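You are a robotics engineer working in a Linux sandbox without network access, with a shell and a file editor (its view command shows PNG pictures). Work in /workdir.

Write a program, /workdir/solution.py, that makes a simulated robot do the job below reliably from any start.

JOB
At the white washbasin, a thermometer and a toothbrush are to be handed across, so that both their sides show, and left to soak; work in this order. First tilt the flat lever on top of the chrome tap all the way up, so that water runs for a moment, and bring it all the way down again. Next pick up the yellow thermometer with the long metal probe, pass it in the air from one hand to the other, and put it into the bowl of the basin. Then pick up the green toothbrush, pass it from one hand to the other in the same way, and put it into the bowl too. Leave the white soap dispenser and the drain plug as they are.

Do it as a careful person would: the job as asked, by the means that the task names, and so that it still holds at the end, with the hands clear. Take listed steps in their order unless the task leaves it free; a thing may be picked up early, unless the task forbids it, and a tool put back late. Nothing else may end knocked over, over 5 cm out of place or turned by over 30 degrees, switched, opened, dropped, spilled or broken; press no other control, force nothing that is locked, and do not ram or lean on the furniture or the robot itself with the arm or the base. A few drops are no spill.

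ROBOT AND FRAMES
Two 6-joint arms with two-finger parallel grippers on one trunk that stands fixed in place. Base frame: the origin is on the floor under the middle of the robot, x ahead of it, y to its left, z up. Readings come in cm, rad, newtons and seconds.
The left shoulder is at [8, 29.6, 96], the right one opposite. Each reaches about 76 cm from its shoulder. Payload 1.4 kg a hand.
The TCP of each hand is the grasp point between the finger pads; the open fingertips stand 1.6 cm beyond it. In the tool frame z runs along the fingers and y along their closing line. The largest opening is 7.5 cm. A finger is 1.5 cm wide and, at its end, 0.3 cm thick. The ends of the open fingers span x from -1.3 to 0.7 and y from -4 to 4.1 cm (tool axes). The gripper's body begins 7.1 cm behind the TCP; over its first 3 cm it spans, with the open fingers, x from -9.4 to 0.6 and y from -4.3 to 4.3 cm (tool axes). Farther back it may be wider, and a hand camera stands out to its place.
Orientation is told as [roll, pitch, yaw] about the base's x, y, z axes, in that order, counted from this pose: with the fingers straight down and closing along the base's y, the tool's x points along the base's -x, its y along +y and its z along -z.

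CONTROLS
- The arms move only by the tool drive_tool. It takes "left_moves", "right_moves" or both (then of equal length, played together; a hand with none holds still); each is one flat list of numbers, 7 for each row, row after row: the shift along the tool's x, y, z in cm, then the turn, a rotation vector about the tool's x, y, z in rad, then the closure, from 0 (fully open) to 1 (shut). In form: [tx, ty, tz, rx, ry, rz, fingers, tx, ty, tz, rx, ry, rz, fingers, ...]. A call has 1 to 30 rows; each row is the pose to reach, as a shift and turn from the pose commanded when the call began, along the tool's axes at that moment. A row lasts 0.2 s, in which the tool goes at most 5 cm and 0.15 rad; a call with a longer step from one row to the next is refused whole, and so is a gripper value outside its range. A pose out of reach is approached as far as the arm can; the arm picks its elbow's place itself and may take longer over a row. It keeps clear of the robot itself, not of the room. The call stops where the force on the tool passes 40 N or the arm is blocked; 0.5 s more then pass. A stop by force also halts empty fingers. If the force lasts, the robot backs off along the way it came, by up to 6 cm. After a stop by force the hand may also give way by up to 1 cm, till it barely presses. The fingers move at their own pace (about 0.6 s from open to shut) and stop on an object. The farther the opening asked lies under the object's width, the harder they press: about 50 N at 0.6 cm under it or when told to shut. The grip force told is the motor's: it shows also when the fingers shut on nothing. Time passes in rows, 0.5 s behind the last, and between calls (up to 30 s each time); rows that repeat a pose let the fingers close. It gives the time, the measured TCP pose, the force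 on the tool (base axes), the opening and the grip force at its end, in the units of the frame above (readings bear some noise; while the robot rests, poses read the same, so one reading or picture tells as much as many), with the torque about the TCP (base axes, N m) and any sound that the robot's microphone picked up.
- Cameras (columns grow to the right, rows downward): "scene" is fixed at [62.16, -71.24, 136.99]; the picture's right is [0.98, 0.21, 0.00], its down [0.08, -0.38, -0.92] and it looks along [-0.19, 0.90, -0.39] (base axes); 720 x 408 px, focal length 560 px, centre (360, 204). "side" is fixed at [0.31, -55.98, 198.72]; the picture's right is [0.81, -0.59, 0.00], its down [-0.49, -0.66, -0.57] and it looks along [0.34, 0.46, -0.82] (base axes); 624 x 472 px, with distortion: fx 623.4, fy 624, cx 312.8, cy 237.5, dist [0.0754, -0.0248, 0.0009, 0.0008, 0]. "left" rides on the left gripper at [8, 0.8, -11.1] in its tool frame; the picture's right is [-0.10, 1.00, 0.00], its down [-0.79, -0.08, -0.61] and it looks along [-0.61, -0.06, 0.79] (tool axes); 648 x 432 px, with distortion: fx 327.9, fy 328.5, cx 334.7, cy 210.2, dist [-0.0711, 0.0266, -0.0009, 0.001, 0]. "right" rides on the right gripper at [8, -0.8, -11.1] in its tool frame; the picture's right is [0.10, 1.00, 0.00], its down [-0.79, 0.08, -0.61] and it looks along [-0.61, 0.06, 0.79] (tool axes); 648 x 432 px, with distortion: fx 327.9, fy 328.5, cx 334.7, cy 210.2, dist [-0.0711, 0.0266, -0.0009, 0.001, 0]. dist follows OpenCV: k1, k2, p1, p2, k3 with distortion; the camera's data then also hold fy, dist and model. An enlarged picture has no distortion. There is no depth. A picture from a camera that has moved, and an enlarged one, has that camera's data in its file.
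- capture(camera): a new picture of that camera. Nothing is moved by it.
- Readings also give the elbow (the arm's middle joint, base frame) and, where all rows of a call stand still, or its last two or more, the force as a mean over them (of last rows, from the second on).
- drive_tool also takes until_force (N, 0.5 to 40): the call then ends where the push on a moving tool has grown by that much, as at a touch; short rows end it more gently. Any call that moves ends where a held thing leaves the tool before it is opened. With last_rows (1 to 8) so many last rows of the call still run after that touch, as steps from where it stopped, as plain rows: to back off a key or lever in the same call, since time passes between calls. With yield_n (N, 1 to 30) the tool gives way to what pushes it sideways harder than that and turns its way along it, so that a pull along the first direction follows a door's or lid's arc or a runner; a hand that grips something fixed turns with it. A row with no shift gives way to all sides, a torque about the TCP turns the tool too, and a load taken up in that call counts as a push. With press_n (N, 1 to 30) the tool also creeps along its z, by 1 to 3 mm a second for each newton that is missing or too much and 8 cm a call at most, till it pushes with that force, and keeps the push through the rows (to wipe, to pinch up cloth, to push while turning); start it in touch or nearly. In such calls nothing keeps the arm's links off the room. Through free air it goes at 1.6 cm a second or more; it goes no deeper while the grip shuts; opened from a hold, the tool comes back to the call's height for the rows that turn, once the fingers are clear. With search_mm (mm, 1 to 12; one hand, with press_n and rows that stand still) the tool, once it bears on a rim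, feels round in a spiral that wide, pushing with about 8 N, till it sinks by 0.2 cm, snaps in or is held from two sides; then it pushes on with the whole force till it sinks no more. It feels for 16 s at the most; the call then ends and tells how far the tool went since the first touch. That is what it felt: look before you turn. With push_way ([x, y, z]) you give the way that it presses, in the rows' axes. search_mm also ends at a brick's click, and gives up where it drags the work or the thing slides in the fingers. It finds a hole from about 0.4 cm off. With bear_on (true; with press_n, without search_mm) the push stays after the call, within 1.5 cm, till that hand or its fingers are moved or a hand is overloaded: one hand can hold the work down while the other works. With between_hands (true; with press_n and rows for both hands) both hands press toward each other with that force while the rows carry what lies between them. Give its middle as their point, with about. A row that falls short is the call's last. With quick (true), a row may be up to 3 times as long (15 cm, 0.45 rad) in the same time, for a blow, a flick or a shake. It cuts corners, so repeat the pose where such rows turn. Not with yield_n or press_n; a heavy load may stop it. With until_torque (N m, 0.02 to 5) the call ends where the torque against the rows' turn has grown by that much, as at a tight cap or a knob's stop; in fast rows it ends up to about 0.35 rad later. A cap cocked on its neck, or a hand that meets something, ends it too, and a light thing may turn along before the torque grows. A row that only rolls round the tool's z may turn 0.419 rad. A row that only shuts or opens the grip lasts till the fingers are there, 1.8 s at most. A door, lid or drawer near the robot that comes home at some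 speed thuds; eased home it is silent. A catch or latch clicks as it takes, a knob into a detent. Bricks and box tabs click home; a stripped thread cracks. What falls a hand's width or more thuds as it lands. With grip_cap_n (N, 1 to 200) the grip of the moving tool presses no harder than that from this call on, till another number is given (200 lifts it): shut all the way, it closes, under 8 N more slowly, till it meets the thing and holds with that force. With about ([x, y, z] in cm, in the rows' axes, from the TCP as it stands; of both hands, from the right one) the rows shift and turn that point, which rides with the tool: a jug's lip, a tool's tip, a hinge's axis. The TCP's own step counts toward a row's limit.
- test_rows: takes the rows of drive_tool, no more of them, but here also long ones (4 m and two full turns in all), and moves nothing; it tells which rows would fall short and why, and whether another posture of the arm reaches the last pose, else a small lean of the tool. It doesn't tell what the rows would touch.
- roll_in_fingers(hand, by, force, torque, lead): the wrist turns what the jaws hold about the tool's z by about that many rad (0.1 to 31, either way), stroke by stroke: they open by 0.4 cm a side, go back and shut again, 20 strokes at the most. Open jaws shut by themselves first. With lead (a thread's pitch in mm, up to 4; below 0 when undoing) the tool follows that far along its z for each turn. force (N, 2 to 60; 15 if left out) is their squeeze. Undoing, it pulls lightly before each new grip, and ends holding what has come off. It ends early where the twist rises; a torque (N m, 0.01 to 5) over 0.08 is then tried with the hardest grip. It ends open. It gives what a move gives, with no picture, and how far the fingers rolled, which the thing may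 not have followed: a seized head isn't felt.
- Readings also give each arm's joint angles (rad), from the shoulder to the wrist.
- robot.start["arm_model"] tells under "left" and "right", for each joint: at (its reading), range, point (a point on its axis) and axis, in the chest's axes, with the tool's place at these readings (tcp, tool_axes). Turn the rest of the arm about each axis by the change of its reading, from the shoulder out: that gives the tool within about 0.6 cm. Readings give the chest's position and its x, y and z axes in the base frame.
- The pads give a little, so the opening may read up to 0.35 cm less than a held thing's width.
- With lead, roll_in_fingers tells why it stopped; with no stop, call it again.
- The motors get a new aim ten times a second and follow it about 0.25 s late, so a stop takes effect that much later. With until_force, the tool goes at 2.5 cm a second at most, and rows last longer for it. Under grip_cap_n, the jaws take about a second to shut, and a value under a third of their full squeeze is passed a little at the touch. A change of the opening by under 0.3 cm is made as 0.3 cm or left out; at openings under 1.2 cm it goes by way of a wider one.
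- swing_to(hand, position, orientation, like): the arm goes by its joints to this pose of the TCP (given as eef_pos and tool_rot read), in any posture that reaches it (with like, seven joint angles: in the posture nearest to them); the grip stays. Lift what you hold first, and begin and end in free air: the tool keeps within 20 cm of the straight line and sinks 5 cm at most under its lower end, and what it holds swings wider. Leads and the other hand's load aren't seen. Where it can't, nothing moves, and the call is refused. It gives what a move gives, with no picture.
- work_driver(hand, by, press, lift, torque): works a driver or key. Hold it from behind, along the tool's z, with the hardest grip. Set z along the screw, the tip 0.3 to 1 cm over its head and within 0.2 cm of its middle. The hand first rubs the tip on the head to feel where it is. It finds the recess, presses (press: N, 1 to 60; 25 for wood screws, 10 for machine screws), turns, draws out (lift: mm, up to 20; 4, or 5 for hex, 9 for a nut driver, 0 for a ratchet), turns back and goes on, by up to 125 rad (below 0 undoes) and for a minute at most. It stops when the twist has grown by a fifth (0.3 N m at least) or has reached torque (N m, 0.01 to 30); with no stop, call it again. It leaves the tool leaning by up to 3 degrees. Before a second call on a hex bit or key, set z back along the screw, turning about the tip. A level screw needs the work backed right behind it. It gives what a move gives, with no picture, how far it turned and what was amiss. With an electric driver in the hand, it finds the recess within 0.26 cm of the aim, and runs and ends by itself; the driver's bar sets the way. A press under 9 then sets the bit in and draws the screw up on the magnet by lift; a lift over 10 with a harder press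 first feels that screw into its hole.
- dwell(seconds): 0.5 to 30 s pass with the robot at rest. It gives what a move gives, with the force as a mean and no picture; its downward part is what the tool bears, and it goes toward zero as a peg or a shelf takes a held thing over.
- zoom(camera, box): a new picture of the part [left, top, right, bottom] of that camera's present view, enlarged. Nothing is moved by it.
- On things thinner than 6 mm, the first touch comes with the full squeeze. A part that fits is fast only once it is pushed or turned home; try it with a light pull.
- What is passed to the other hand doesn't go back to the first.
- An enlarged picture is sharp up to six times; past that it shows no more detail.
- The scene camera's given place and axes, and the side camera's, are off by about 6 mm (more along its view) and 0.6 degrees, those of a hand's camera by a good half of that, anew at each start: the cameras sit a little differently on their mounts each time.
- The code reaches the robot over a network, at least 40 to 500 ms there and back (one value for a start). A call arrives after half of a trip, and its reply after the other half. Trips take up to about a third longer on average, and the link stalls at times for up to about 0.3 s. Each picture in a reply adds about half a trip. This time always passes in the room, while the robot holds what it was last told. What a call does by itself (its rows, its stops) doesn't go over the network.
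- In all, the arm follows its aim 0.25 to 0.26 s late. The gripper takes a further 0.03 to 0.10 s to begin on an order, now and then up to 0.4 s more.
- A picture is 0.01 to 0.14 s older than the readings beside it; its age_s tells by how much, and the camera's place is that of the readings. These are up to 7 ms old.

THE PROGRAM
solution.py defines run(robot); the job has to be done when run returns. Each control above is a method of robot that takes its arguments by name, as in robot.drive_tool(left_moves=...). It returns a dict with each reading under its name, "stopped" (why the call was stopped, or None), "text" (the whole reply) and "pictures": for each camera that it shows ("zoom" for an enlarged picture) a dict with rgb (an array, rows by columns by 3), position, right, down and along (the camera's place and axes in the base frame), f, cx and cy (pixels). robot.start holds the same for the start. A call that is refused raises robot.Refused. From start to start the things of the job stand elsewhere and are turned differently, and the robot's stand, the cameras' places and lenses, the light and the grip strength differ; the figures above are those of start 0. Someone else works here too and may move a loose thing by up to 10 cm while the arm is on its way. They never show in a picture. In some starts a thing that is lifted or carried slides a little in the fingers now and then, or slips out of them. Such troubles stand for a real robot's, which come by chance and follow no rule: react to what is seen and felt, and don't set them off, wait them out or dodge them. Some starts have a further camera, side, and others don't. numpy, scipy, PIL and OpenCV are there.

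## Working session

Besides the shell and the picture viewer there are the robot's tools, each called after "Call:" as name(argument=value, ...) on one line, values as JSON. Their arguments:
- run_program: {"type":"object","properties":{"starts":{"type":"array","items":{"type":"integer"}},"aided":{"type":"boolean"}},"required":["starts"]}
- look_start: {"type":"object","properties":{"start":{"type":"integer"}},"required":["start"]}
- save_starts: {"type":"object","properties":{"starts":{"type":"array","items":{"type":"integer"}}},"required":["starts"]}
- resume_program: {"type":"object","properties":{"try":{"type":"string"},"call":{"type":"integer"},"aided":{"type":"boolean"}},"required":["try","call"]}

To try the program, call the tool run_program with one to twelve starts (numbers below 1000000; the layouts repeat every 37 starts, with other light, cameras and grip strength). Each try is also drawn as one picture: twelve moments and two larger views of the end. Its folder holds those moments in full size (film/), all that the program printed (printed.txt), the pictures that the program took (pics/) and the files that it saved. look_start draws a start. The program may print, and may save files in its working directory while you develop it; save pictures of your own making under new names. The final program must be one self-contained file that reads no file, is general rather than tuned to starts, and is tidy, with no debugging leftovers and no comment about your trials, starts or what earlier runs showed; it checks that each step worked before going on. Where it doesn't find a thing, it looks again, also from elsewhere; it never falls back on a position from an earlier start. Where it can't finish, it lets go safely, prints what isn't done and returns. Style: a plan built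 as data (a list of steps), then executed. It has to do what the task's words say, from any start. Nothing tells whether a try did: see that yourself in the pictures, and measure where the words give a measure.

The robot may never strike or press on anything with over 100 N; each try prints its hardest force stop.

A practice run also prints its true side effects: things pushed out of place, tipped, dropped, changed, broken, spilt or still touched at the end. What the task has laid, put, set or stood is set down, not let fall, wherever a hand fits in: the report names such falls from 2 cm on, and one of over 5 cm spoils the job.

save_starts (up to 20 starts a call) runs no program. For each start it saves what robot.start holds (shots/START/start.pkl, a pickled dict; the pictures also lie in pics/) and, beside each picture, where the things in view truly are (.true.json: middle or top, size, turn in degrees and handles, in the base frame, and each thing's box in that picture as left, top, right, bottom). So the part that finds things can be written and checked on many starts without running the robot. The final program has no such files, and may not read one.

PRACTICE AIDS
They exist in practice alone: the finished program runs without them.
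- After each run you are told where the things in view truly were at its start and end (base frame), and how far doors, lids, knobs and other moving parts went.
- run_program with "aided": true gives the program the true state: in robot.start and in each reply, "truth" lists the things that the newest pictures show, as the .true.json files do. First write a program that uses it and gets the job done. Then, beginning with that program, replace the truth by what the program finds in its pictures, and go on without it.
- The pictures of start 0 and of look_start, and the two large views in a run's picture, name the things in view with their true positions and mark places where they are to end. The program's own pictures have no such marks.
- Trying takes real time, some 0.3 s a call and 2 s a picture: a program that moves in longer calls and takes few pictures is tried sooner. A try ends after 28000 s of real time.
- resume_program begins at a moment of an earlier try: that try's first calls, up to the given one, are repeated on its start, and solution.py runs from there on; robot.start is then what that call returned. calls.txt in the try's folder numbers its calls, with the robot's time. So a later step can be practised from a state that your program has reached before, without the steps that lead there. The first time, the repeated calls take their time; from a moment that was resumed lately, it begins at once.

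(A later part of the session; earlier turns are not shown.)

```bash
cd /workdir && sed -n 30,46p runs/020_start230/calls.txt | cut -c1-300; cat src/c_arm.py src/f_hand.py
```

```text
30 67.4 s drive_tool
31 67.5 s capture
32 73.6 s drive_tool
33 75.2 s drive_tool
34 75.3 s capture
35 87.4 s drive_tool
36 87.5 s capture
37 89.7 s drive_tool
38 90.9 s drive_tool
39 92.1 s drive_tool
40 95.6 s drive_tool
41 97.2 s drive_tool
42 105.8 s drive_tool
43 105.9 s capture
44 111.5 s drive_tool
45 113.5 s drive_tool
46 113.6 s capture
# ---------------------------------------------------------------- the arm's shape and kinematics

FINGER_TIP = 1.6
FULL_OPENING = 7.5
FINGER_PROFILE = np.array([  # along the tool's z: z, the back edge's x, thickness
    [1.6, -0.65, 0.3], [0.4, -1.8, 0.5], [-1.0, -3.2, 0.8], [-2.5, -4.7, 1.25], [-4.0, -6.4, 1.85],
    [-5.0, -8.5, 2.3], [-5.8, -9.4, 2.7], [-7.2, -9.4, 2.7]])
FINGER_EDGE = 0.65


def finger_points(opening, sign):
    points = [(x, sign * (opening / 2 + y), z) for z, back, thick in FINGER_PROFILE for y in (0, thick)
              for x in np.linspace(back, FINGER_EDGE, 2 + int(-back / 2.5))]
    return np.array(points)


def finger_gap(tool, other):
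    """How far the fingers of two hands that close along one line keep from each other."""
    z = np.linspace(-4, FINGER_TIP, 29)
    edges = np.r_[np.interp(z, *FINGER_PROFILE[::-1, :2].T), np.full(len(z), FINGER_EDGE)]
    outline = np.c_[edges, 0 * edges, np.r_[z, z], 0 * edges]
    return ball_gaps(carry_balls(tool, outline), carry_balls(other, outline)).min()


def gripper_hulls(opening):
    body = np.array(list(itertools.product((-9.4, FINGER_EDGE), (-4.5, 4.5), (-7, -9))))
    return [finger_points(opening, 1), finger_points(opening, -1), body]


@functools.lru_cache(maxsize=64)
def gripper_balls(opening, side):
    """The hand in its tool frame; the camera sits off the middle, towards the hand's own side."""
    fingers = np.r_[finger_points(opening, 1), finger_points(opening, -1)]
    plate = [(x, y, -8.1, 1.0) for x in np.linspace(-8.4, -0.4, 4) for y in np.linspace(-3.3, 3.3, 4)]
    return np.r_[np.c_[fingers, np.zeros(len(fingers))], plate, rod([-4.4, 0, -11], [-4.4, 0, -18], 3.0, 4),
                 rod([0, 0, -12], [7, 0.8 * side, -12], 0.8, 4), [[8.6, 0.8 * side, -12.1, 1.9]]]


class Chain:
    """The six joints of one arm, in the base frame."""
    USED = [0, 1, 3, 4, 5, 6]
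    HUB = [-4.4, 0, -16.6]  # where the last two axes meet, in the tool's frame

    def __init__(self, model, chest):
        self.home = np.array(model["at"])[self.USED]
        self.low, self.high = np.array(model["range"])[self.USED].T
        self.points = carry(chest, np.array(model["point"])[self.USED])
        self.axes = np.array([chest[:3, :3] @ unit(model["axis"][i]) for i in self.USED])
        self.tool = chest @ pose(model["tcp"], axes_from(model["tool_axes"][2], model["tool_axes"][0]))
        shoulder, elbow, wrist = self.points[1:4]
        bent = abs(angle_about(self.axes[2], elbow - shoulder, wrist - elbow))
        self.low[2] = self.home[2] - bent  # the elbow goes no farther than straight
        outward = unit(np.cross(wrist - elbow, self.axes[2]))
        outward *= np.sign(outward @ (elbow - shoulder))
        hub = carry(self.tool, self.HUB)
        motor = hub + 6.5 * unit(self.points[4] - hub)
        self.link_balls = [(1, rod(shoulder, elbow, 4.0, 5)), (2, rod(elbow + 5 * outward, wrist, 4.3, 7)),
                           (3, rod(wrist, motor, 4.2, 4))]

    def links(self, q):
        frames, frame = [], np.eye(4)
        for point, axis, angle in zip(self.points, self.axes, q - self.home):
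            turn = rot(axis * angle)
            frame = frame @ pose(point - turn @ point, turn)
            frames.append(frame)
        return frames

    def forward(self, q):
        return self.links(q)[-1] @ self.tool

    def jacobian(self, q):
        """The tool's pose, and its shift and turn (base axes) for each joint's radian."""
        frames = np.array(self.links(q))
        tool = frames[-1] @ self.tool
        axes = np.einsum("nij,nj->ni", frames[:, :3, :3], self.axes)
        points = np.einsum("nij,nj->ni", frames[:, :3, :3], self.points) + frames[:, :3, 3]
        return tool, np.r_[np.cross(axes, tool[:3, 3] - points).T, axes.T]

    def rough(self, goal):
        """The joint angles for a tool pose, as if the axes were exactly parallel or square to each other."""
        axes, (post, shoulder, elbow, wrist) = self.axes, self.points[:4]
        hub, motion = carry(self.tool, self.HUB), goal @ inv(self.tool)
        swing = angle_about(axes[0], hub - post, carry(motion, hub) - post)
        motion = pose(post, rot(-swing * axes[0])) @ pose(-post) @ motion
        last = motion[:3, :3] @ axes[5]
        fifth = np.cross(axes[1], last) * np.sign(np.linalg.det(axes[[1, 5, 4]]))
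        pitch = angle_about(axes[1], axes[4], fifth)
        yaw = angle_about(unit(fifth), rot(pitch * axes[1]) @ axes[5], last)
        roll = angle_about(last, fifth, motion[:3, :3] @ axes[4])
        reach = carry(motion, hub) + rot(pitch * axes[1]) @ (wrist - hub) - shoulder
        upper, fore = elbow - shoulder, wrist - elbow
        cosine = (reach @ reach - upper @ upper - fore @ fore) / (2 * np.linalg.norm(upper) * np.linalg.norm(fore))
        bent = angle_about(axes[1], upper, fore)
        bend = np.sign(bent) * np.arccos(np.clip(cosine, -1, 1)) - bent
        raised = angle_about(axes[1], upper + rot(bend * axes[1]) @ fore, reach)
        signs = np.sign(np.r_[1, axes[1:4] @ axes[1], 1, 1])
        turns = signs * [swing, raised, bend, pitch - raised - bend, yaw, roll]
        return self.home + (turns + np.pi) % (2 * np.pi) - np.pi

    def inverse(self, goal, offsets, margin=0.07):
        """The joint readings that reach the goal when the joints stand off by the offsets, or None."""
        q = self.rough(goal) - offsets
        for _ in range(6):
            if self.leeway(q).min() < -0.1:
                break
            tool, jacobian = self.jacobian(q + offsets)
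            miss = np.r_[goal[:3, 3] - tool[:3, 3], cv2.Rodrigues(goal[:3, :3] @ tool[:3, :3].T)[0].ravel()]
            if np.linalg.norm(miss[:3]) + 20 * np.linalg.norm(miss[3:]) < 0.01:
                return q if self.leeway(q).min() > margin else None
            q = q + np.clip(np.linalg.lstsq(jacobian, miss, rcond=None)[0], -0.3, 0.3)
        return None

    def leeway(self, q):
        return np.minimum(q - self.low, self.high - q)

    def balls(self, q):
        frames = self.links(q)
        return np.concatenate([carry_balls(frames[i], balls) for i, balls in self.link_balls])




# ---------------------------------------------------------------- the two hands

EMPTY = 0.35  # under this opening the shut fingers hold nothing
NO_PUSH = np.zeros(3)


class Setback(Exception):
    """A step didn't work, or a thing has slipped out of the fingers."""


def connect(start, end, free, stray):
    """A way of free straight legs between two sets of joint readings, by trees that grow from both, or None."""
    if free(start, end):
        return [start, end]
    trees, chance = ([[start]], [[end]]), np.random.default_rng(0)
    for turn in range(600):
        own, far = trees[turn % 2], trees[1 - turn % 2]
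        aim = start + chance.uniform(-0.1, 1.1) * (end - start) + chance.normal(0, [0.15, 0.2, 0.2, 0.4, 0.4, 0.5])
        branch = min(own, key=lambda way: np.linalg.norm(way[-1] - aim))
        if chance.random() < 0.5:
            aim = stray(branch[-1], chance.normal(0, 4, 3))
        else:
            aim = branch[-1] + (aim - branch[-1]) * min(1, chance.uniform(0.1, 0.6) / np.linalg.norm(aim - branch[-1]))
        if aim is not None and free(branch[-1], aim):
            own.append(branch + [aim])
            other = min(far, key=lambda way: np.linalg.norm(way[-1] - aim))
            if free(aim, other[-1]):
                way = own[-1] + other[::-1]
                return way[::-1] if turn % 2 else way
    return None


def straighten(way, free):
    """The way with its corners cut, as far as that is free."""
    for _ in range(2 * (len(way) > 2)):
        points = [q for a, b in zip(way, way[1:]) for q in np.linspace(a, b, 3, endpoint=False)] + way[-1:]
        way, at = way[:1], 0
        while at < len(points) - 1:
            at = next((far for far in range(len(points) - 1, at + 1, -1) if free(points[at], points[far])), at + 1)
            way.append(points[at])
    return way


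class Bearings:
    """A Kalman filter for where the basin stands and how far each arm's readings are off.

    Its state: the basin's x, y and turn; then for each hand six joint offsets, a twist of the tool and a shift of
    the camera.
    """
    BASIN_SPREAD = [7, 7, 9 * DEG]
    HAND_SPREAD = np.r_[np.array([0.5, 1.3, 1.3, 2.1, 1.3, 2.0]) * DEG, [0.25] * 3, [1.2 * DEG] * 3, [0.27] * 3]

    def __init__(self):
        self.state = np.r_[BASIN_AHEAD, np.zeros(30)]
        self.spread = np.diag(np.r_[self.BASIN_SPREAD, self.HAND_SPREAD, self.HAND_SPREAD] ** 2)
        self.found = False

    @staticmethod
    def basin(state):
        return pose([*state[:2], 0], rot(state[2] * Z))

    def learn(self, misses, gate=np.inf):
        """Take in a measurement, given as its misses (in standard deviations) for a state, unless too unlikely."""
        state = self.state
        for _ in range(3):
            miss, slope = slopes(lambda nudge: misses(state + nudge), len(state))
            miss = miss + slope @ (self.state - state)
            scatter = slope @ self.spread @ slope.T + np.eye(len(miss))
            gain = np.linalg.solve(scatter, slope @ self.spread).T
            state = self.state - gain @ miss
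        if miss @ np.linalg.solve(scatter, miss) > gate:
            return False
        self.state, self.spread = state, self.spread - gain @ scatter @ gain.T
        return True

    def loosen(self, first, by):
        """Let a hand's tool twist be less sure, as after a change of posture by so many radians."""
        part = np.arange(first + 6, first + 12)
        self.spread[part, part] += by * np.repeat([0.2, 0.35 * DEG], 3) ** 2


class Hand:
    """One arm with its gripper and camera. Poses are the true ones, in the basin's frame."""
    FRICTION = np.array([3.5, 10.5, 6.5, 7.5, 5.0, 4.5]) / 1000  # rad by which each joint trails its command
    STIFFNESS = np.array([8000, 8000, 8000, 1000, 1000, 1000])  # N cm for each rad
    APEX = np.array([[0.55, -0.22, 1.52], [0.55, 0.22, 1.52]])

    def __init__(self, cell, name):
        start = cell.robot.start
        self.cell, self.name, self.bearings = cell, name, cell.bearings
        self.side, self.first = (1, 3) if name == "left" else (-1, 18)
        self.chain = Chain(start["arm_model"][name], pose(start["chest position"], np.transpose(start["chest axes"])))
        self.read(start)
        self.aim, self.q_seen, self.lead, self.opening, self.load = self.q, self.q, np.zeros(6), FULL_OPENING, None
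        self.mount = inv(self.chain.forward(self.q)) @ View(start["pictures"][name]).camera
        tcp = self.chain.forward(self.q)[:3, 3]
        self.bearings.learn(lambda state: ((Bearings.basin(state) @ self.tool(state=state))[:3, 3] - tcp) / 0.8)

    def read(self, reply):
        self.q = np.array(reply[self.name + "_joint angles"])[Chain.USED]
        self.width = reply[self.name + "_grip_width"]

    def errors(self, state=None):
        """The basin's pose, the joint offsets, the tool's twist and the camera's mount."""
        state = self.bearings.state if state is None else state
        own = state[self.first:self.first + 15]
        return self.bearings.basin(state), own[:6], twist(own[6:12]), shifted(self.mount, own[12:])

    def tool(self, q=None, state=None):
        basin, offsets, bend, _ = self.errors(state)
        return inv(basin) @ self.chain.forward((self.q if q is None else q) + offsets) @ bend

    def camera(self, state=None):
        return self.tool(state=state) @ self.errors(state)[3]

    def awkwardness(self, q):
        """A cost that grows as the joints near their limits."""
        return lack(self.chain.leeway(q), 0.35)

    def solve(self, goal):
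        basin, offsets, bend, _ = self.errors()
        return self.chain.inverse(basin @ goal @ inv(bend), offsets)

    def balls(self, q=None, opening=None):
        """The arm, the gripper and what it holds."""
        q = self.q if q is None else q
        hand = gripper_balls(round(self.width if opening is None else opening, 1), self.side)
        hand = hand if self.load is None else np.r_[hand, self.load.balls(self.load.grip)]
        return np.r_[carry_balls(self.tool(q), hand), self.links(q)]

    def links(self, q):
        basin, offsets, _, _ = self.errors()
        return carry_balls(inv(basin), self.chain.balls(q + offsets))

    # ------------------------------------------------------------ moving

    def strain(self, q, force):
        """How far the joints' commands must lie beyond these readings for the tool to push with a force."""
        return (self.errors()[0][:3, :3] @ force) @ self.chain.jacobian(q)[1][:3] / self.STIFFNESS

    def drive(self, path, opening=None, push=None, rest=1):
        """Run through joint readings, a row for each. Tells whether the robot ran them all.

        With a push (N), or several in turn, the tool presses that hard on what it meets. Without one, the command
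        stays as far beyond the readings as it is.
        """
        self.opening = self.opening if opening is None else opening
        closure = float(np.clip(1 - self.opening / FULL_OPENING, 0, 1))
        extra, last, aims = self.aim - self.q - self.lead, self.q, [self.aim]
        for force in [None] if push is None else np.atleast_2d(push):
            for index in itertools.count():
                q = path[min(index, len(path) - 1)]
                self.lead = np.clip(self.lead + 3 * (q - last), -self.FRICTION, self.FRICTION)
                lacking = np.zeros(6) if force is None else self.strain(q, force) - extra
                size = apart(self.chain.forward(q), self.chain.forward(q + lacking))
                share = 1 / max(1, size[0] / 1.0, size[1] / 0.025)
                extra, last = extra + share * lacking, q
                aims += self.rows(aims[-1], q + self.lead + extra, 4.7, 0.14)
                if index >= len(path) - 1 and share == 1:
                    break
            aims, path = aims + aims[-1:] * rest, path[-1:]
        for first in range(1, len(aims), 30):
            origin, part = inv(self.chain.forward(self.aim)), aims[first:first + 30]
            rows = [float(number) for aim in part for number in (*untwist(origin @ self.chain.forward(aim)), closure)]
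            reply = self.cell.call("drive_tool", **{self.name + "_moves": rows})
            stopped = reply["stopped"] or "out of reach" in reply["text"]
            self.aim, self.lead = (self.q, np.zeros(6)) if stopped else (part[-1], self.lead)
            self.feel_load()
            if stopped:
                return False
        return True

    def feel_load(self):
        if self.load is not None and self.width < EMPTY:
            raise Setback(f"the {self.release().name} slipped out of the fingers")

    def hold(self, thing, frame):
        """Note that the fingers hold the thing, which has this pose."""
        grip = inv(self.tool()) @ frame
        along = unit(grip[:3, 0] * [1, 0, 1])
        self.load, thing.holder, thing.pose = thing, self, None
        thing.grip = pose(grip[:3, 3] * [1, 0, 1], axes_from(np.cross(along, np.sign(grip[1, 1]) * Y), along))

    def release(self):
        thing, self.load = self.load, None
        thing.holder = None
        return thing

    def rows(self, start, end, step, turn=0.1):
        """Joint readings on a straight line between two, so close that each makes a row."""
        for count in itertools.count(max(1, int(np.abs(end - start).max() / (1.2 * turn)))):
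            path = np.linspace(start, end, count + 1)
            poses = [self.chain.forward(q) for q in path]
            if (np.array([apart(a, b) for a, b in zip(poses, poses[1:])]).max(0) < [step, turn]).all():
                return list(path[1:])

    def slide(self, goal, step=1.5, **options):
        """Go straight to a pose close by, or as far as the arm can. Tells whether it went all the way."""
        start, path, q = self.tool(), [self.q], None
        distance, angle = apart(start, goal)
        for share in np.linspace(0, 1, 2 + int(max(distance / step, angle / 0.09)))[1:]:
            q = self.solve(between(start, goal, share))
            if q is not None:
                path += self.rows(path[-1], q, 3.0)
        return len(path) > 1 and self.drive(path[1:], **options) and q is not None

    def settle(self, goal, within=0.2, tries=3, **options):
        """Slide to a pose, and again while the joints' friction leaves the tool off it."""
        for _ in range(tries):
            if not self.slide(goal, **options):
                return False
            distance, angle = apart(self.tool(), goal)
            if distance < within and angle < 0.1 * within:
                break
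        return True

    def set_opening(self, opening, **options):
        return self.drive([self.q], opening, rest=3, **options)

    def route(self, end, margin):
        """Joint readings to pass through on a free way to the end, or None. A held thing stays low over the basin."""
        others = self.cell.obstacles(self)
        ends = [(self.tool(q)[:3, 3], self.cell.gaps(self.balls(q), others)) for q in (self.q, end)]
        beyond = max(0, *(box_distance(at, *CARRY_ZONE) + 0.5 for at, _ in ends))

        def clear(q):
            place = self.tool(q)[:3, 3]
            needed = np.min([gaps - 0.35 + 0.15 * max(0, np.linalg.norm(place - at) - 7) for at, gaps in ends], axis=0)
            astray = self.load is not None and box_distance(place, *CARRY_ZONE) > beyond
            return not astray and (self.cell.gaps(self.balls(q), others) > np.minimum(margin, needed)).all()

        def free(start, stop):
            points = np.linspace(stop, start, 1 + int(np.abs(stop - start).max() / 0.025), endpoint=False)
            return self.chain.leeway(stop).min() > 0.05 and all(map(clear, points))

        way = connect(self.q, end, free, lambda q, by: self.solve(shifted(self.tool(q), by)))
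        return None if way is None else straighten(way, free)

    def travel(self, goal, opening=None, margin=2.0, step=3.0):
        """Go to a pose, clear of the room and the other arm, and slowly near them. Tells whether the hand got there.

        The fingers close on the way, but they open only at its end.
        """
        end, opening = self.solve(goal), self.opening if opening is None else opening
        way = None if end is None else self.route(end, margin) or self.route(end, 1.2) or self.route(end, 0.6)
        if way is None:
            return False
        others, path = self.cell.obstacles(self), [self.q]
        for corner in way[1:]:
            for q in self.rows(path[-1], corner, step):
                path += self.rows(path[-1], q, np.clip(self.cell.room(self.balls(q), others).min(), 1.0, 1.1 * step))
            path[-1:] = [corner + share * (path[-2] - corner) for share in (0.4, 0.1, 0)]
        arrived = self.drive(path[1:], min(opening, self.opening), push=NO_PUSH)
        return arrived and (opening == self.opening or self.set_opening(opening))

    # ------------------------------------------------------------ looking

    def look(self, at_basin=True):
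        """Take a picture, and learn from it where the camera sits on the hand and where the hand is."""
        view = View(self.cell.call("capture", camera=self.name)["pictures"][self.name])
        if self.load is None:
            self.find_fingers(view)
        view.hide_hulls(gripper_hulls(self.width), self.errors()[3], 7)
        if at_basin:
            self.find_landmarks(view)
        view.camera = self.camera()
        view.hide_hulls([PLUG_CAP], view.camera, 6)
        return view

    def find_landmarks(self, view):
        self.bearings.loosen(self.first, 0.2 + np.linalg.norm(self.q - self.q_seen))
        self.q_seen, guess = self.q, self.camera()
        state = self.bearings.state
        _, slope = slopes(lambda nudge: untwist(inv(guess) @ self.camera(state + nudge)), len(state))
        _, _, pairs, merit = match_landmarks(view, guess, slope @ self.bearings.spread @ slope.T)
        with_rings = any(isinstance(mark, Rings) for mark, _, _ in pairs)
        if (merit > (8 if with_rings else 25)) if self.bearings.found else (len(pairs) >= 4 and merit > 25):
            self.bearings.learn(lambda state: pair_misses(view, self.camera(state), pairs))
            self.bearings.found = True

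    def find_fingers(self, view):
        apexes = self.APEX + np.outer([-1, 1], Y) * self.width / 2
        mount = self.errors()[3]
        inner = [view.pixels(apex - np.outer([3, 3.5, 4], Z), mount) for apex in apexes]
        tips = fingertips(view, view.pixels(apexes, mount), inner)
        if tips is not None:
            self.bearings.learn(lambda state: (view.pixels(apexes, self.errors(state)[3]) - tips).ravel() / 1.5, 14)


class Cell:
    """The robot at the basin, and what it knows of the things there."""

    def __init__(self, robot):
        self.robot, self.bearings, self.things, self.lever = robot, Bearings(), the_things(), 0.0
        self.left, self.right = Hand(self, "left"), Hand(self, "right")

    def call(self, control, **arguments):
        reply = getattr(self.robot, control)(**arguments)
        if "left_joint angles" in reply:
            self.left.read(reply)
            self.right.read(reply)
        return reply

    def other(self, hand):
        return self.right if hand is self.left else self.left

    def lying(self, but=None):
        """The balls of the things that are known to lie somewhere, and one on the floor so that there always is one."""
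        return np.concatenate([np.zeros((1, 4)), *(thing.balls(thing.pose) for thing in self.things.values()
                                                   if thing is not but and thing.pose is not None)])

    def obstacles(self, hand, but=None):
        return np.r_[self.other(hand).balls(), self.lying(but)]

    @staticmethod
    def gaps(balls, others):
        """How far each ball keeps from the room, from the basin and from the other balls."""
        middles, radii = balls[:, :3], balls[:, 3]
        return np.array([room_distance(middles) - radii, basin_distance(middles) - radii, ball_gaps(balls, others)])

    @staticmethod
    def room(balls, others):
        return Cell.gaps(balls, others).min(1)
```

```bash
cd /workdir && cat src/a_geom.py src/b_world.py src/g_things.py src/j_pass.py src/k_run.py
```

```text
"""Run the tap for a moment, then hand the thermometer and the toothbrush across and lay them in the bowl.

Lengths are in cm. Poses are 4 x 4 matrices. The work is planned in the basin's frame: its origin is on the
floor under the tap, its x points at the wall, its y to the left and its z up. The hand cameras find that frame,
and the true pose of each hand in it, from the overflow, the plug, the rim and the tile joints.
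"""
import collections
import contextlib
import functools
import itertools

import cv2
import numpy as np
from scipy import ndimage
from scipy.optimize import least_squares
from scipy.spatial.distance import cdist
from scipy.spatial.transform import Rotation

X, Y, Z = np.eye(3)
DEG = np.pi / 180


# ---------------------------------------------------------------- geometry

def unit(v):
    v = np.asarray(v, float)
    return v / np.linalg.norm(v)


def rot(vector):
    return cv2.Rodrigues(np.asarray(vector, float))[0]


def rotvec(matrix):
    return Rotation.from_matrix(matrix).as_rotvec()


def pose(place=(0, 0, 0), axes=np.eye(3)):
    out = np.eye(4)
    out[:3, :3], out[:3, 3] = axes, place
    return out


def twist(six):
    """The pose that is shifted by the first three numbers and turned by the last three."""
    return pose(six[:3], rot(six[3:]))


def untwist(frame):
    return np.r_[frame[:3, 3], rotvec(frame[:3, :3])]


def inv(frame):
    return pose(-frame[:3, 3] @ frame[:3, :3], frame[:3, :3].T)


def carry(frame, points):
    return np.asarray(points, float) @ frame[:3, :3].T + frame[:3, 3]


def shifted(frame, by):
    return pose(frame[:3, 3] + by, frame[:3, :3])


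def backed(tool, by):
    """A tool's pose, drawn back along its fingers."""
    return shifted(tool, -by * tool[:3, 2])


def axes_from(z, x):
    """Axes with this z, and with their x as near to the given one as can be."""
    z = unit(z)
    x = unit(np.asarray(x, float) - z * (z @ np.asarray(x, float)))
    return np.c_[x, np.cross(z, x), z]


def angle_about(axis, a, b):
    """The turn about an axis that brings one vector round to another."""
    return np.arctan2(np.linalg.det([axis, a, b]), a @ b - (a @ axis) * (b @ axis))


def between(a, b, share):
    turn = rotvec(a[:3, :3].T @ b[:3, :3])
    return pose(a[:3, 3] + share * (b[:3, 3] - a[:3, 3]), a[:3, :3] @ rot(share * turn))


def apart(a, b):
    """Distance and angle between two poses."""
    return np.linalg.norm(a[:3, 3] - b[:3, 3]), np.linalg.norm(rotvec(a[:3, :3].T @ b[:3, :3]))


def box_distance(points, low, high):
    out = np.maximum(np.subtract(low, points), points - high)
    return np.linalg.norm(np.maximum(out, 0), axis=-1) + np.minimum(out.max(-1), 0)


def post_distance(points, x, y, radius, top):
    out = np.stack([np.hypot(points[..., 0] - x, points[..., 1] - y) - radius, points[..., 2] - top], -1)
    return np.linalg.norm(np.maximum(out, 0), axis=-1) + np.minimum(out.max(-1), 0)


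def rod(start, end, radius, count):
    """Balls (x, y, z, radius) along a line."""
    return np.c_[np.linspace(start, end, count), np.full(count, radius)]


def carry_balls(frame, balls):
    return np.c_[carry(frame, balls[:, :3]), balls[:, 3]]


def ball_gaps(a, b):
    """For each of the first balls, its gap to the nearest of the others."""
    return (cdist(a[:, :3], b[:, :3]) - b[:, 3]).min(1) - a[:, 3]


def lack(gaps, wanted):
    """A cost for gaps that are smaller than wanted: 1 for each that is just closed."""
    return np.sum(np.maximum(0, 1 - np.divide(gaps, wanted)) ** 2)
# ---------------------------------------------------------------- the washbasin's shape, in its own frame

BASIN_AHEAD = [68.0, 1.0, 45 * DEG]  # where the robot first looks for the tap: its x, y and turn in the base frame
DECK = 85.7
WALL = 5.83
RIM_LOW, RIM_HIGH = np.array([-38.5, -30.1]), np.array([WALL, 29.4])
BOWL_MIDDLE, BOWL_HALF, BOWL_DEPTH = np.array([-19.8, -0.3]), np.array([14.6, 24.0]), 10.3
BOWL_PROFILE = np.array([  # bowl_radius, height
    [0, 75.4], [0.3, 75.65], [0.45, 75.9], [0.58, 76.35], [0.68, 77.15], [0.79, 78.1], [0.926, 82.3], [1, DECK]])
PLUG, PLUG_RADIUS = np.array([-17.66, -2.0, 77.7]), 3.25
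PLUG_CAP = np.array([PLUG + rot(k * np.pi / 8 * Z) @ edge for k in range(16)
                     for edge in (PLUG_RADIUS * X - 0.3 * Z, 2 * X + 0.7 * Z)])
LEVER_PIVOT, LEVER_TIP, LEVER_TRAVEL = np.array([1.3, 0.0, 100.0]), np.array([-8.3, 0.0, 101.0]), 28 * DEG
TAP_BODY, TAP_FOOT = (0, 0, 2.35, 101.6), (0, 0, 2.8, DECK + 0.7)
TAP_MIRROR = np.array([rot(k * np.pi / 8 * Z) @ [TAP_BODY[2], 0, z] for k in range(16) for z in (TAP_FOOT[3], 93)])
SPOUT = ([-14.0, -2.3, 94.6], [0, 2.3, 97.6])
LEVER = ([-8.4, -1.3, 100.6], [0, 1.3, 101.4])
CABINET = ([-4.8, -32, 122.7], [20, 31.2, 220])
FLUSH_PLATE = ([3.8, 45, 94], [20, 72, 113])
TOWEL = ([-45, -80, 0], [20, -31, 115])
DISPENSER_ZONE = ([-5, -30, 80], [20, -13, 105.5])
CARRY_ZONE = ([-30, -18, 70], [6, 26, 98])


def bowl_radius(points):
    """0 in the middle of the bowl, 1 on its edge."""
    return ((np.abs(points[..., :2] - BOWL_MIDDLE) / BOWL_HALF) ** 4).sum(-1) ** 0.25


def surface_height(points):
    return np.interp(bowl_radius(points), *BOWL_PROFILE.T)


def basin_distance(points):
    height = surface_height(points)
    slope = np.hypot(surface_height(points + 0.3 * X) - height, surface_height(points + 0.3 * Y) - height) / 0.3
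    above = (points[..., 2] - height) / np.hypot(1, slope)
    return np.maximum(above, box_distance(points, [*RIM_LOW, 0], [*RIM_HIGH, DECK]))


def room_distance(points):
    """Distance to all that is fixed, but for the basin itself."""
    boxes = SPOUT, LEVER, CABINET, FLUSH_PLATE, TOWEL, DISPENSER_ZONE
    posts = TAP_BODY, TAP_FOOT, (*PLUG[:2], PLUG_RADIUS, PLUG[2] + 0.7)
    return np.min([WALL - points[..., 0], *(post_distance(points, *post) for post in posts),
                   *(box_distance(points, *box) for box in boxes)], axis=0)




# ---------------------------------------------------------------- the things

class Thing:
    """A coloured handle with a thin tail. Its frame lies in the handle's middle, with x towards the tail."""

    # How far a guess of the pose may be off, along and about the thing's axes.
    ON_DECK = np.array([3, 2, 0.15, 3 * DEG, 1.5 * DEG, 0.5])
    IN_BOWL = np.array([3, 2, 0.6, 15 * DEG, 8 * DEG, 0.5])
    IN_HAND = np.array([1.5, 0.15, 0.4, 12 * DEG, 10 * DEG, 3 * DEG])
    OFFERED = np.array([1.0, 0.8, 0.7, 1.5 * DEG, 6 * DEG, 6 * DEG])

    def __init__(self, name, colours, half, rounding, tail, spared):
        self.name, self.colours = name, colours  # each colour: lowest hue, highest hue, least saturation
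        self.half, self.rounding = np.array(half), rounding  # the handle's half sizes, and the radius of its edges
        self.tail = tail  # length and radius
        self.spared = np.array([spared])  # a ball round the part that mustn't be pressed: the button, the bristles
        self.pose, self.tail_votes = None, 0.0  # while it lies
        self.holder, self.grip = None, None  # while it is held: by which hand, and its pose in that hand's tool frame
        self.taker = None  # the hand that it has been passed to
        self.missed = []  # tool poses at which a step with it didn't work

    def balls(self, frame):
        length, width, height = self.half
        sides = [rod([height - length, y, 0], [length - height, y, 0], height, 9)
                 for y in np.array([-1, 1]) * max(width - height, 0)]
        tail = rod([length, 0, 0], [length + self.tail[0], 0, 0], self.tail[1], 9)
        return carry_balls(frame, np.concatenate([*sides, tail]))

    def resting(self, middle, way):
        """The pose in which the thing lies with its handle's middle over this place and its tail along this way."""
        way, pitches = unit(way * [1, 1, 0]), np.linspace(-0.6, 0.6, 61)
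        balls = self.balls(np.eye(4))
        axes = np.outer(np.cos(pitches), way) + np.outer(np.sin(pitches), Z)
        points = middle * [1, 1, 0] + balls[:, :1] * axes[:, None] + balls[:, 1:2] * np.cross(Z, way)
        heights = (surface_height(points) + balls[:, 3] - points[..., 2]).max(1)
        best = np.argmin(heights + np.sin(pitches))
        return pose([*middle[:2], heights[best]], axes_from(np.cross(axes[best], np.cross(Z, way)), axes[best]))

    def outlines(self, view):
        """The outlines of the patches that have the handle's colour, the largest first."""
        if self.name not in view.patches:
            hue, saturation, value = view.tints
            found = []
            for low, high, least in self.colours:
                tinted = (hue > low) & (hue < high) & (value > 0.12)
                core = ndimage.binary_opening(tinted & (saturation > least), np.ones((3, 3)))
                mask = np.uint8(ndimage.binary_dilation(core, iterations=3) & tinted & (saturation > 0.66 * least))
                found += cv2.findContours(mask, cv2.RETR_EXTERNAL, cv2.CHAIN_APPROX_NONE)[0]
            found = sorted(found, key=cv2.contourArea, reverse=True)[:30]
            view.patches[self.name] = [each[:, 0].astype(float) for each in found if cv2.contourArea(each) > 40]
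        return view.patches[self.name]

    def grazing(self, frame, view, pixels):
        """By how much the rays through these pixels pass outside the handle (below 0: through it)."""
        camera = inv(frame) @ view.camera
        rays, eye = view.rays(pixels) @ camera[:3, :3].T, camera[:3, 3]
        nearest = -(rays[:, 1:] @ eye[1:]) / np.maximum((rays[:, 1:] ** 2).sum(1), 1e-3)
        points = eye + rays[:, None] * (np.maximum(nearest, 3)[:, None] + np.linspace(-2.5, 2.5, 41))[..., None]
        return box_distance(points, self.rounding - self.half, self.half - self.rounding).min(1) - self.rounding

    def sight(self, view, frame, within):
        """The patches about the handle at this pose: the view, their free outer pixels and their hull, or None."""
        outlines = self.outlines(view)
        gaps = [np.percentile(self.grazing(frame, view, outline[::3]), [35, 90]) for outline in outlines]
        close = [outline for outline, gap in zip(outlines, gaps) if gap[0] < within and gap[1] < 3.5 * within]
        if not close:
            return None
        pixels = np.concatenate(close)
        hull = cv2.convexHull(pixels.astype(np.float32))
        pixels = pixels[view.shows(pixels) & (depth_inside(hull, pixels) < 2)]
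        return (view, pixels[::1 + len(pixels) // 160], hull) if len(pixels) >= 30 else None

    def fit(self, guess, slack, views):
        """The pose near a guess that these views show, and how well they bear it out (up to 1). None if they don't."""
        def gaps(change):
            frame = guess @ twist(change[:6])
            return np.concatenate([self.grazing(frame, view, pixels) for view, pixels, _ in sights]) - change[6]

        def misses(change):
            gap = gaps(change) / scale
            soft = np.where(gap < 0, -np.sqrt(np.log1p(gap ** 2)), np.sqrt(4 * np.log1p(gap ** 2 / 4)))
            return np.r_[soft * np.sqrt(30 * len(sights) / len(soft)), change / slack]

        change, slack = np.zeros(7), np.r_[slack, 0.04]  # a twist, and by how much the outline seems swollen
        for within, scale in ((1.2, 0.6), (0.5, 0.2), (0.3, 0.08)):
            sights = list(filter(None, (self.sight(view, guess @ twist(change[:6]), within) for view in views)))
            if not sights:
                return None
            change = least_squares(misses, change, lambda at: slopes(lambda by: misses(at + by), 7)[1],
                                   x_scale=slack, max_nfev=12).x
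        frame, covered = guess @ twist(change[:6]), []
        for view, _, hull in sights:
            spine = view.pixels(carry(frame, np.outer(np.linspace(-0.92, 0.92, 24), X) * self.half[0]))
            covered += list(depth_inside(hull, spine[view.shows(spine)]) > -2)
        explained = np.mean(np.abs(gaps(change)) < 0.17)
        if explained < 0.7 or sum(covered) < max(6, 0.65 * len(covered)) or np.abs(change / slack).max() > 5:
            return None
        return frame, explained * np.mean(covered) * (0.7 + 0.3 * min(1, sum(covered) / 24))

    def tail_vote(self, view, frame):
        """How much more plainly edges run on from the handle's +x end than from its -x end."""
        signs = []
        for way in (1, -1):
            steps = np.outer(way * (self.half[0] + np.linspace(0.8, self.tail[0] - 0.5, 30)), X)
            run = complex(*np.diff(view.pixels(carry(frame, steps[[0, 3]])), axis=0)[0])
            along = blur((view.edges * -np.conj(run / abs(run)) ** 2).real.astype(np.float32), 0.7)
            pixels = np.array([view.pixels(carry(frame, steps + np.outer(y + lean * np.linspace(0, 1, 30), Y)))
                               for y in np.linspace(-1, 1, 9) * (self.tail[1] + 0.15) for lean in (-0.3, 0, 0.3)])
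            shown = view.shows(pixels).all(0)
            signs.append(sample(along, pixels)[:, shown].mean(1).max() if shown.sum() > 6 else np.nan)
        return np.subtract(*np.nan_to_num(signs, nan=0.35)) * (0.5 if np.isnan(signs).any() else 1)

    def blue_vote(self, view, frame):
        """How much more blue (in cm2) is seen where the button or the bristles belong than at the other end."""
        hue, saturation, _ = view.tints
        rays = view.rays(np.argwhere((np.abs(hue - 213) < 18) & (saturation > 0.25) & ~view.hidden)[:, ::-1])
        places = [carry(inv(view.camera) @ each, self.spared[0, :3]) for each in (frame, frame @ TURNED)]
        areas = [np.sum(np.linalg.norm(np.cross(rays, at), axis=1) < 1.7) * (at @ at) for at in places]
        return np.clip(np.subtract(*areas) / np.prod(view.focal), -1, 1)

    def oriented(self, frame, vote):
        """The pose, or the pose turned end for end, as the votes so far have it."""
        votes = self.tail_votes + vote
        self.tail_votes = abs(votes)
        return frame @ TURNED if votes < 0 else frame

    def fit_lying(self, middle, way, view):
        guess = self.resting(middle, way)
        return self.fit(guess, self.ON_DECK if guess[2, 3] > DECK else self.IN_BOWL, [view])

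    def search(self, view):
        """Fits to the patches of the handle's colour. A patch may be a part only, so it is tried as either end."""
        patches = [(outline[::2], on_basin(view, outline[::2], self.half[2])) for outline in self.outlines(view)]
        for points in [points for outline, points in patches if len(points) > 0.7 * len(outline)][:5]:
            middle = points.mean(0)
            way = np.linalg.svd((points - middle) * [1, 1, 0], full_matrices=False)[2][0]
            along = (points - middle) @ way
            for shift in {round(along.min() + self.half[0]), round(along.max() - self.half[0])}:
                for sign in (1,) if middle[2] > DECK else (1, -1):
                    yield self.fit_lying(middle + shift * way, sign * way, view)

    def spot(self, view):
        """Learn from a view where the thing lies. Tells whether the view shows it."""
        known = self.pose
        fit = None if known is None else self.fit_lying(known[:3, 3], known[:3, 0], view)
        if fit is None or fit[1] < 0.7:
            fit = max(filter(None, [fit, *self.search(view)]), key=lambda each: each[1], default=None)
        if fit is None or fit[1] < 0.6:
            return False
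        frame = fit[0]
        if known is not None and frame[:3, 0] @ known[:3, 0] < 0:
            frame = frame @ TURNED
        if known is None or apart(frame, known)[0] > 1.5:
            self.tail_votes = 0.0 if known is None else min(self.tail_votes, 0.25)
        self.pose = self.oriented(frame, self.tail_vote(view, frame) + self.blue_vote(view, frame))
        return True


TURNED = pose(axes=rot(np.pi * Z))


def depth_inside(hull, pixels):
    return np.array([cv2.pointPolygonTest(hull, (float(x), float(y)), True) for x, y in pixels])


def on_basin(view, pixels, lift):
    """Where those of the rays through these pixels that meet the basin come within the lift of its surface."""
    heights = np.linspace(min(DECK, view.camera[2, 3] - 3), DECK - BOWL_DEPTH, 60)
    tracks = np.stack([view.on_level(pixels, height + lift) for height in heights], 1)
    points = tracks[np.arange(len(tracks)), np.argmax(tracks[..., 2] - lift < surface_height(tracks) + 0.1, axis=1)]
    return points[((tracks[:, 0, :2] > RIM_LOW - 1) & (tracks[:, 0, :2] < RIM_HIGH + 1)).all(1)]


def the_things():
    things = [Thing("thermometer", colours=[(44, 72, 0.3), (34, 72, 0.42)], half=(4.28, 1.3, 0.68), rounding=0.58,
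                    tail=(10.2, 0.2), spared=(-2.9, 0, 0, 1.8)),
              Thing("toothbrush", colours=[(85, 155, 0.25)], half=(6.24, 0.52, 0.58), rounding=0.46,
                    tail=(5.6, 0.5), spared=(10.5, 0, 0, 1.2))]
    return {thing.name: thing for thing in things}


# ---------------------------------------------------------------- passing across

OPPOSITE = pose(axes=rot(np.pi * X))


def seat(thing):
    """A frame of the held thing, in the tool's: along the handle to the camera, and with its z towards the hand."""
    along = thing.grip[:3, 0] * np.sign(thing.grip[0, 0])
    return pose(thing.grip[:3, 3], axes_from(np.cross(Y, along), along))


def second_grasp(thing, lean):
    """Where the other hand takes the held thing, from the opposite side: its tool's pose in the holder's tool frame."""
    def cost(tool):
        outward = np.linalg.norm(tool[:3, 3] - thing.grip[:3, 3]) / thing.half[0]
        return lack(finger_gap(np.eye(4), tool), 2.2) + 0.05 * outward ** 2

    offsets = np.linspace(-1, 1, 21) * (thing.half[0] - 1.7)
    return min((seat(thing) @ OPPOSITE @ grasp(offset, 0.3, lean) for offset in offsets), key=cost)


def reach_cost(taker, tool, least):
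    return arm_cost(taker, [backed(tool, by) for by in (-2.5, 0, 8)], taker.cell.lying(), least)


def plan_pass(cell, thing):
    """The giver's tool pose over the bowl, or None. Both cameras are on the robot's side."""
    giver, taker, lying = thing.holder, cell.other(thing.holder), cell.lying()
    grasps, options = {lean: second_grasp(thing, lean) for lean in (18, 28)}, []
    held = np.r_[gripper_balls(6.0, giver.side), thing.balls(thing.grip)]
    places = itertools.product((-20, -23), (3, 7, 11), (92.5, 95))
    for (x, y, z), heading, pitch in itertools.product(places, (115, 126, 137, 150), (0, 12, 24)):
        frame = pose([x, y, z], rot(heading * DEG * Z) @ rot(-pitch * DEG * Y) @ axes_from(-giver.side * Y, X))
        tool = frame @ inv(seat(thing))
        from_plug = carry_balls(tool, thing.balls(thing.grip))[:, :2] - PLUG[:2]
        over_plug = lack(np.linalg.norm(from_plug, axis=1).min(), PLUG_RADIUS + 3)
        cost = 0.05 * (z - 92.5) + (pitch / 60) ** 2 + 0.4 * over_plug + 0.02 * abs(y - 5) + missed_before(thing, tool)
        for lean, second in grasps.items():
            both = carry_balls(tool, np.r_[held, carry_balls(second, gripper_balls(FULL_OPENING, taker.side))])
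            options.append((cost + 3 * lack(cell.room(both, lying), 3.5) + 0.1 * (lean < 20), tool, tool @ second))
    best = cheapest(options, lambda tool, second: arm_cost(giver, [tool], lying, 2.5) + reach_cost(taker, second, 3.0))
    return None if best is None else best[0]


def reach_across(giver, taker):
    """Bring the taker's open fingers round the held thing. Gives the thing's pose as the taker sees it, or None."""
    thing, views = giver.load, []
    frame = giver.tool() @ thing.grip
    options = [(((lean - 26) / 25) ** 2, second_grasp(thing, lean)) for lean in (12, 18, 23, 28, 33)]
    best = cheapest(options, lambda second: reach_cost(taker, giver.tool() @ second, 1.8))
    if best is None:
        return None
    for distance in (7.0, 3.5, 0.0):
        giver.feel_load()
        goal = backed(frame @ inv(thing.grip) @ best[0], distance)
        if not (taker.settle(goal, within=0.25, step=1.0) if views else taker.travel(goal, FULL_OPENING - 1.5)):
            return None
        views.append(taker.look(at_basin=not views))
        fit = thing.fit(giver.tool() @ thing.grip, Thing.OFFERED, views)
        frame = frame if fit is None else fit[0]
    return frame


def pass_across(cell, name):
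    thing = cell.things[name]
    if thing.holder in (None, thing.taker):
        return
    giver, taker = thing.holder, cell.other(thing.holder)
    for _ in range(4):
        offer = plan_pass(cell, thing)
        if offer is None or not giver.travel(offer, step=2.0):
            stand_by(taker)
            check_grip(giver)
            continue
        check_grip(giver)
        frame = reach_across(giver, taker)
        if frame is not None and pinch(taker, thing):
            taker.hold(giver.release(), frame)
            thing.taker = taker
            giver.set_opening(taker.width + 2.5)
            giver.slide(backed(giver.tool(), 7), step=1.0, push=NO_PUSH)
            taker.set_opening(0, push=NO_PUSH)
            return
        thing.missed.append(offer)
        if apart(taker.tool(), giver.tool())[0] < 12:
            taker.slide(backed(taker.tool(), 6), push=NO_PUSH)
    raise Setback(f"the {name} couldn't be passed across")


# ---------------------------------------------------------------- laying in the bowl

def touching_down(hand, tool):
    """The tool's pose, raised or lowered till the held thing or the opened fingers are just over the basin."""
    thing = hand.load
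    fingers = gripper_balls(round(hand.width + 1.2, 1), hand.side)
    return landed(tool, np.r_[fingers, thing.balls(thing.grip), carry_balls(thing.grip, thing.spared)])


def lowered(hand, rest, tilt):
    """The tool's pose when the held thing, so tilted, is as near to a resting pose as it can come, and its fall."""
    sign = np.sign(hand.load.grip[0, 0])
    tool = pose(rest[:3, 3], axes_from(rest[:3, 2], sign * rest[:3, 0]) @ rot(tilt * DEG * Y)) @ inv(seat(hand.load))
    down = touching_down(hand, tool)
    return down, down[2, 3] - tool[2, 3]


def plan_lay(cell, hand, tilt):
    """Where in the bowl the held thing is best laid, or None."""
    thing, lying, others, options = hand.load, cell.lying(), cell.obstacles(hand), []
    for x, y, heading in itertools.product(np.arange(-28, -11, 1.5), np.arange(-12, 15, 2), np.arange(0, 360, 15)):
        way = rot(heading * DEG * Z) @ X
        rest = thing.resting(np.array([x, y, 0]) - thing.tail[0] / 2 * way, way)
        balls = thing.balls(rest)
        gaps = (room_distance(balls[:, :3]) - balls[:, 3]).min(), ball_gaps(balls, lying).min()
        height = balls[:, 2].max() - (DECK - BOWL_DEPTH)
        if min(gaps) > 0.8 and height < 4.5:
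            tool, fall = lowered(hand, rest, tilt)
            hollow = rest[2, 3] - surface_height(rest[:3, 3]) - thing.half[2]
            off_middle = np.linalg.norm([x, y] - BOWL_MIDDLE)
            cost = 2 * lack(gaps, 2.5) + (height / 4) ** 2 + 0.3 * fall + 0.5 * hollow + (off_middle / 12) ** 2
            cost += 3 * crowding(hand, tool, round(hand.width + 1.5, 1), lying) + missed_before(thing, tool)
            options.append((cost, rest, tool))
    best = cheapest(options, lambda _, tool: arm_cost(hand, [tool, shifted(tool, 5 * Z)], others))
    return None if best is None else best[0]


def let_go(hand, rest):
    """Open the fingers, and take the hand away from the thing, which is to come to this pose."""
    hand.release().pose = rest
    hand.set_opening(hand.width + 1.5)
    hand.slide(shifted(backed(hand.tool(), 5), 2 * Z), step=1.0, push=NO_PUSH)


def bring_down(hand, rest, tilt):
    """Carry the held thing over its place, see that this is free, and lower it there. Tells whether it got there."""
    if not hand.travel(shifted(lowered(hand, rest, tilt)[0], 4 * Z), step=2.0):
        return False
    survey(hand, check_grip(hand))
    if ball_gaps(hand.load.balls(rest), hand.cell.lying()).min() < 0.2:
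        return False
    tool = lowered(hand, rest, tilt)[0]
    hand.settle(shifted(tool, 2 * Z), within=0.3)
    hand.slide(tool, step=0.4)
    if hand.tool()[2, 3] < tool[2, 3] + 1.0:
        return True
    hand.slide(shifted(tool, 5 * Z), push=NO_PUSH)
    return False


def lay_in_bowl(cell, name):
    thing = cell.things[name]
    hand = thing.holder
    if hand is None:
        return
    stand_by(cell.other(hand))
    for tilt in (0, 0, 12, -12, 24, 0):
        check_grip(hand)
        rest = plan_lay(cell, hand, tilt)
        if rest is not None and bring_down(hand, rest, tilt):
            let_go(hand, rest)
            if thing not in survey(hand):
                thing.pose = None
                look_for(cell, thing)
            break
        if rest is not None:
            thing.missed.append(lowered(hand, rest, tilt)[0])
    if not in_bowl(thing):
        raise Setback(f"the {name} didn't come to lie in the bowl")


def set_down(cell, name):
    """Lower a thing that is still held straight onto the basin, and let it go."""
    hand = cell.things[name].holder
    if hand is not None:
        hand.slide(touching_down(hand, hand.tool()), step=0.5)
        let_go(hand, None)


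# ---------------------------------------------------------------- the job

def look_over(cell):
    """Let the left hand find its bearings, and both hands see the things."""
    for hand, lookout in ((cell.right, 0), (cell.left, 0), (cell.left, 1)):
        if hand.travel(LOOKOUTS[hand.name][lookout], FULL_OPENING):
            survey(hand)


def stand_back(cell):
    if not all([stand_by(cell.left), stand_by(cell.right)]):
        raise Setback("the hands didn't come clear")


Step = collections.namedtuple("Step", "part action arguments", defaults=[()])
TRIES = 5  # for each part of the job; after a setback that part is begun again

PLAN = [
    Step("finding the basin", find_basin),
    Step("running the tap", fork_lever),
    Step("running the tap", swing_lever, ["up"]),
    Step("running the tap", let_run, [1.0]),
    Step("running the tap", swing_lever, ["down"]),
    Step("running the tap", leave_lever),
    Step("looking for the things", look_over),
    *(Step(f"handing the {name} across into the bowl", action, [name])
      for name in ("thermometer", "toothbrush") for action in (pick_up, pass_across, lay_in_bowl)),
    Step("taking the hands away", stand_back),
]


def troubles(robot):
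    """What a step may fail by: its own checks, a refused call, or a picture that can't be worked out."""
    return Setback, robot.Refused, ValueError, cv2.error


def make_safe(cell):
    """Leave the tap shut, what is held laid down and the hands clear, as far as each of these can be done."""
    at_lever = apart(cell.right.tool(), fork_pose(cell.lever))[0] < 3
    actions = [(swing_lever, "down"), (leave_lever,)] * bool(at_lever)
    actions += [(action, name) for name in cell.things for action in (lay_in_bowl, set_down)]
    for action, *arguments in actions + [(stand_back,)] * cell.bearings.found:
        with contextlib.suppress(*troubles(cell.robot)):
            action(cell, *arguments)


def run(robot):
    cell, parts, setbacks, index = Cell(robot), [step.part for step in PLAN], collections.Counter(), 0
    while index < len(PLAN):
        step = PLAN[index]
        try:
            step.action(cell, *step.arguments)
            index += 1
        except troubles(robot) as trouble:
            make_safe(cell)
            setbacks[step.part] += 1
            index = parts.index(step.part)
            if setbacks[step.part] == TRIES:
                print(f"Not done: {', '.join(dict.fromkeys(parts[index:]))} ({trouble}).")
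                return
```

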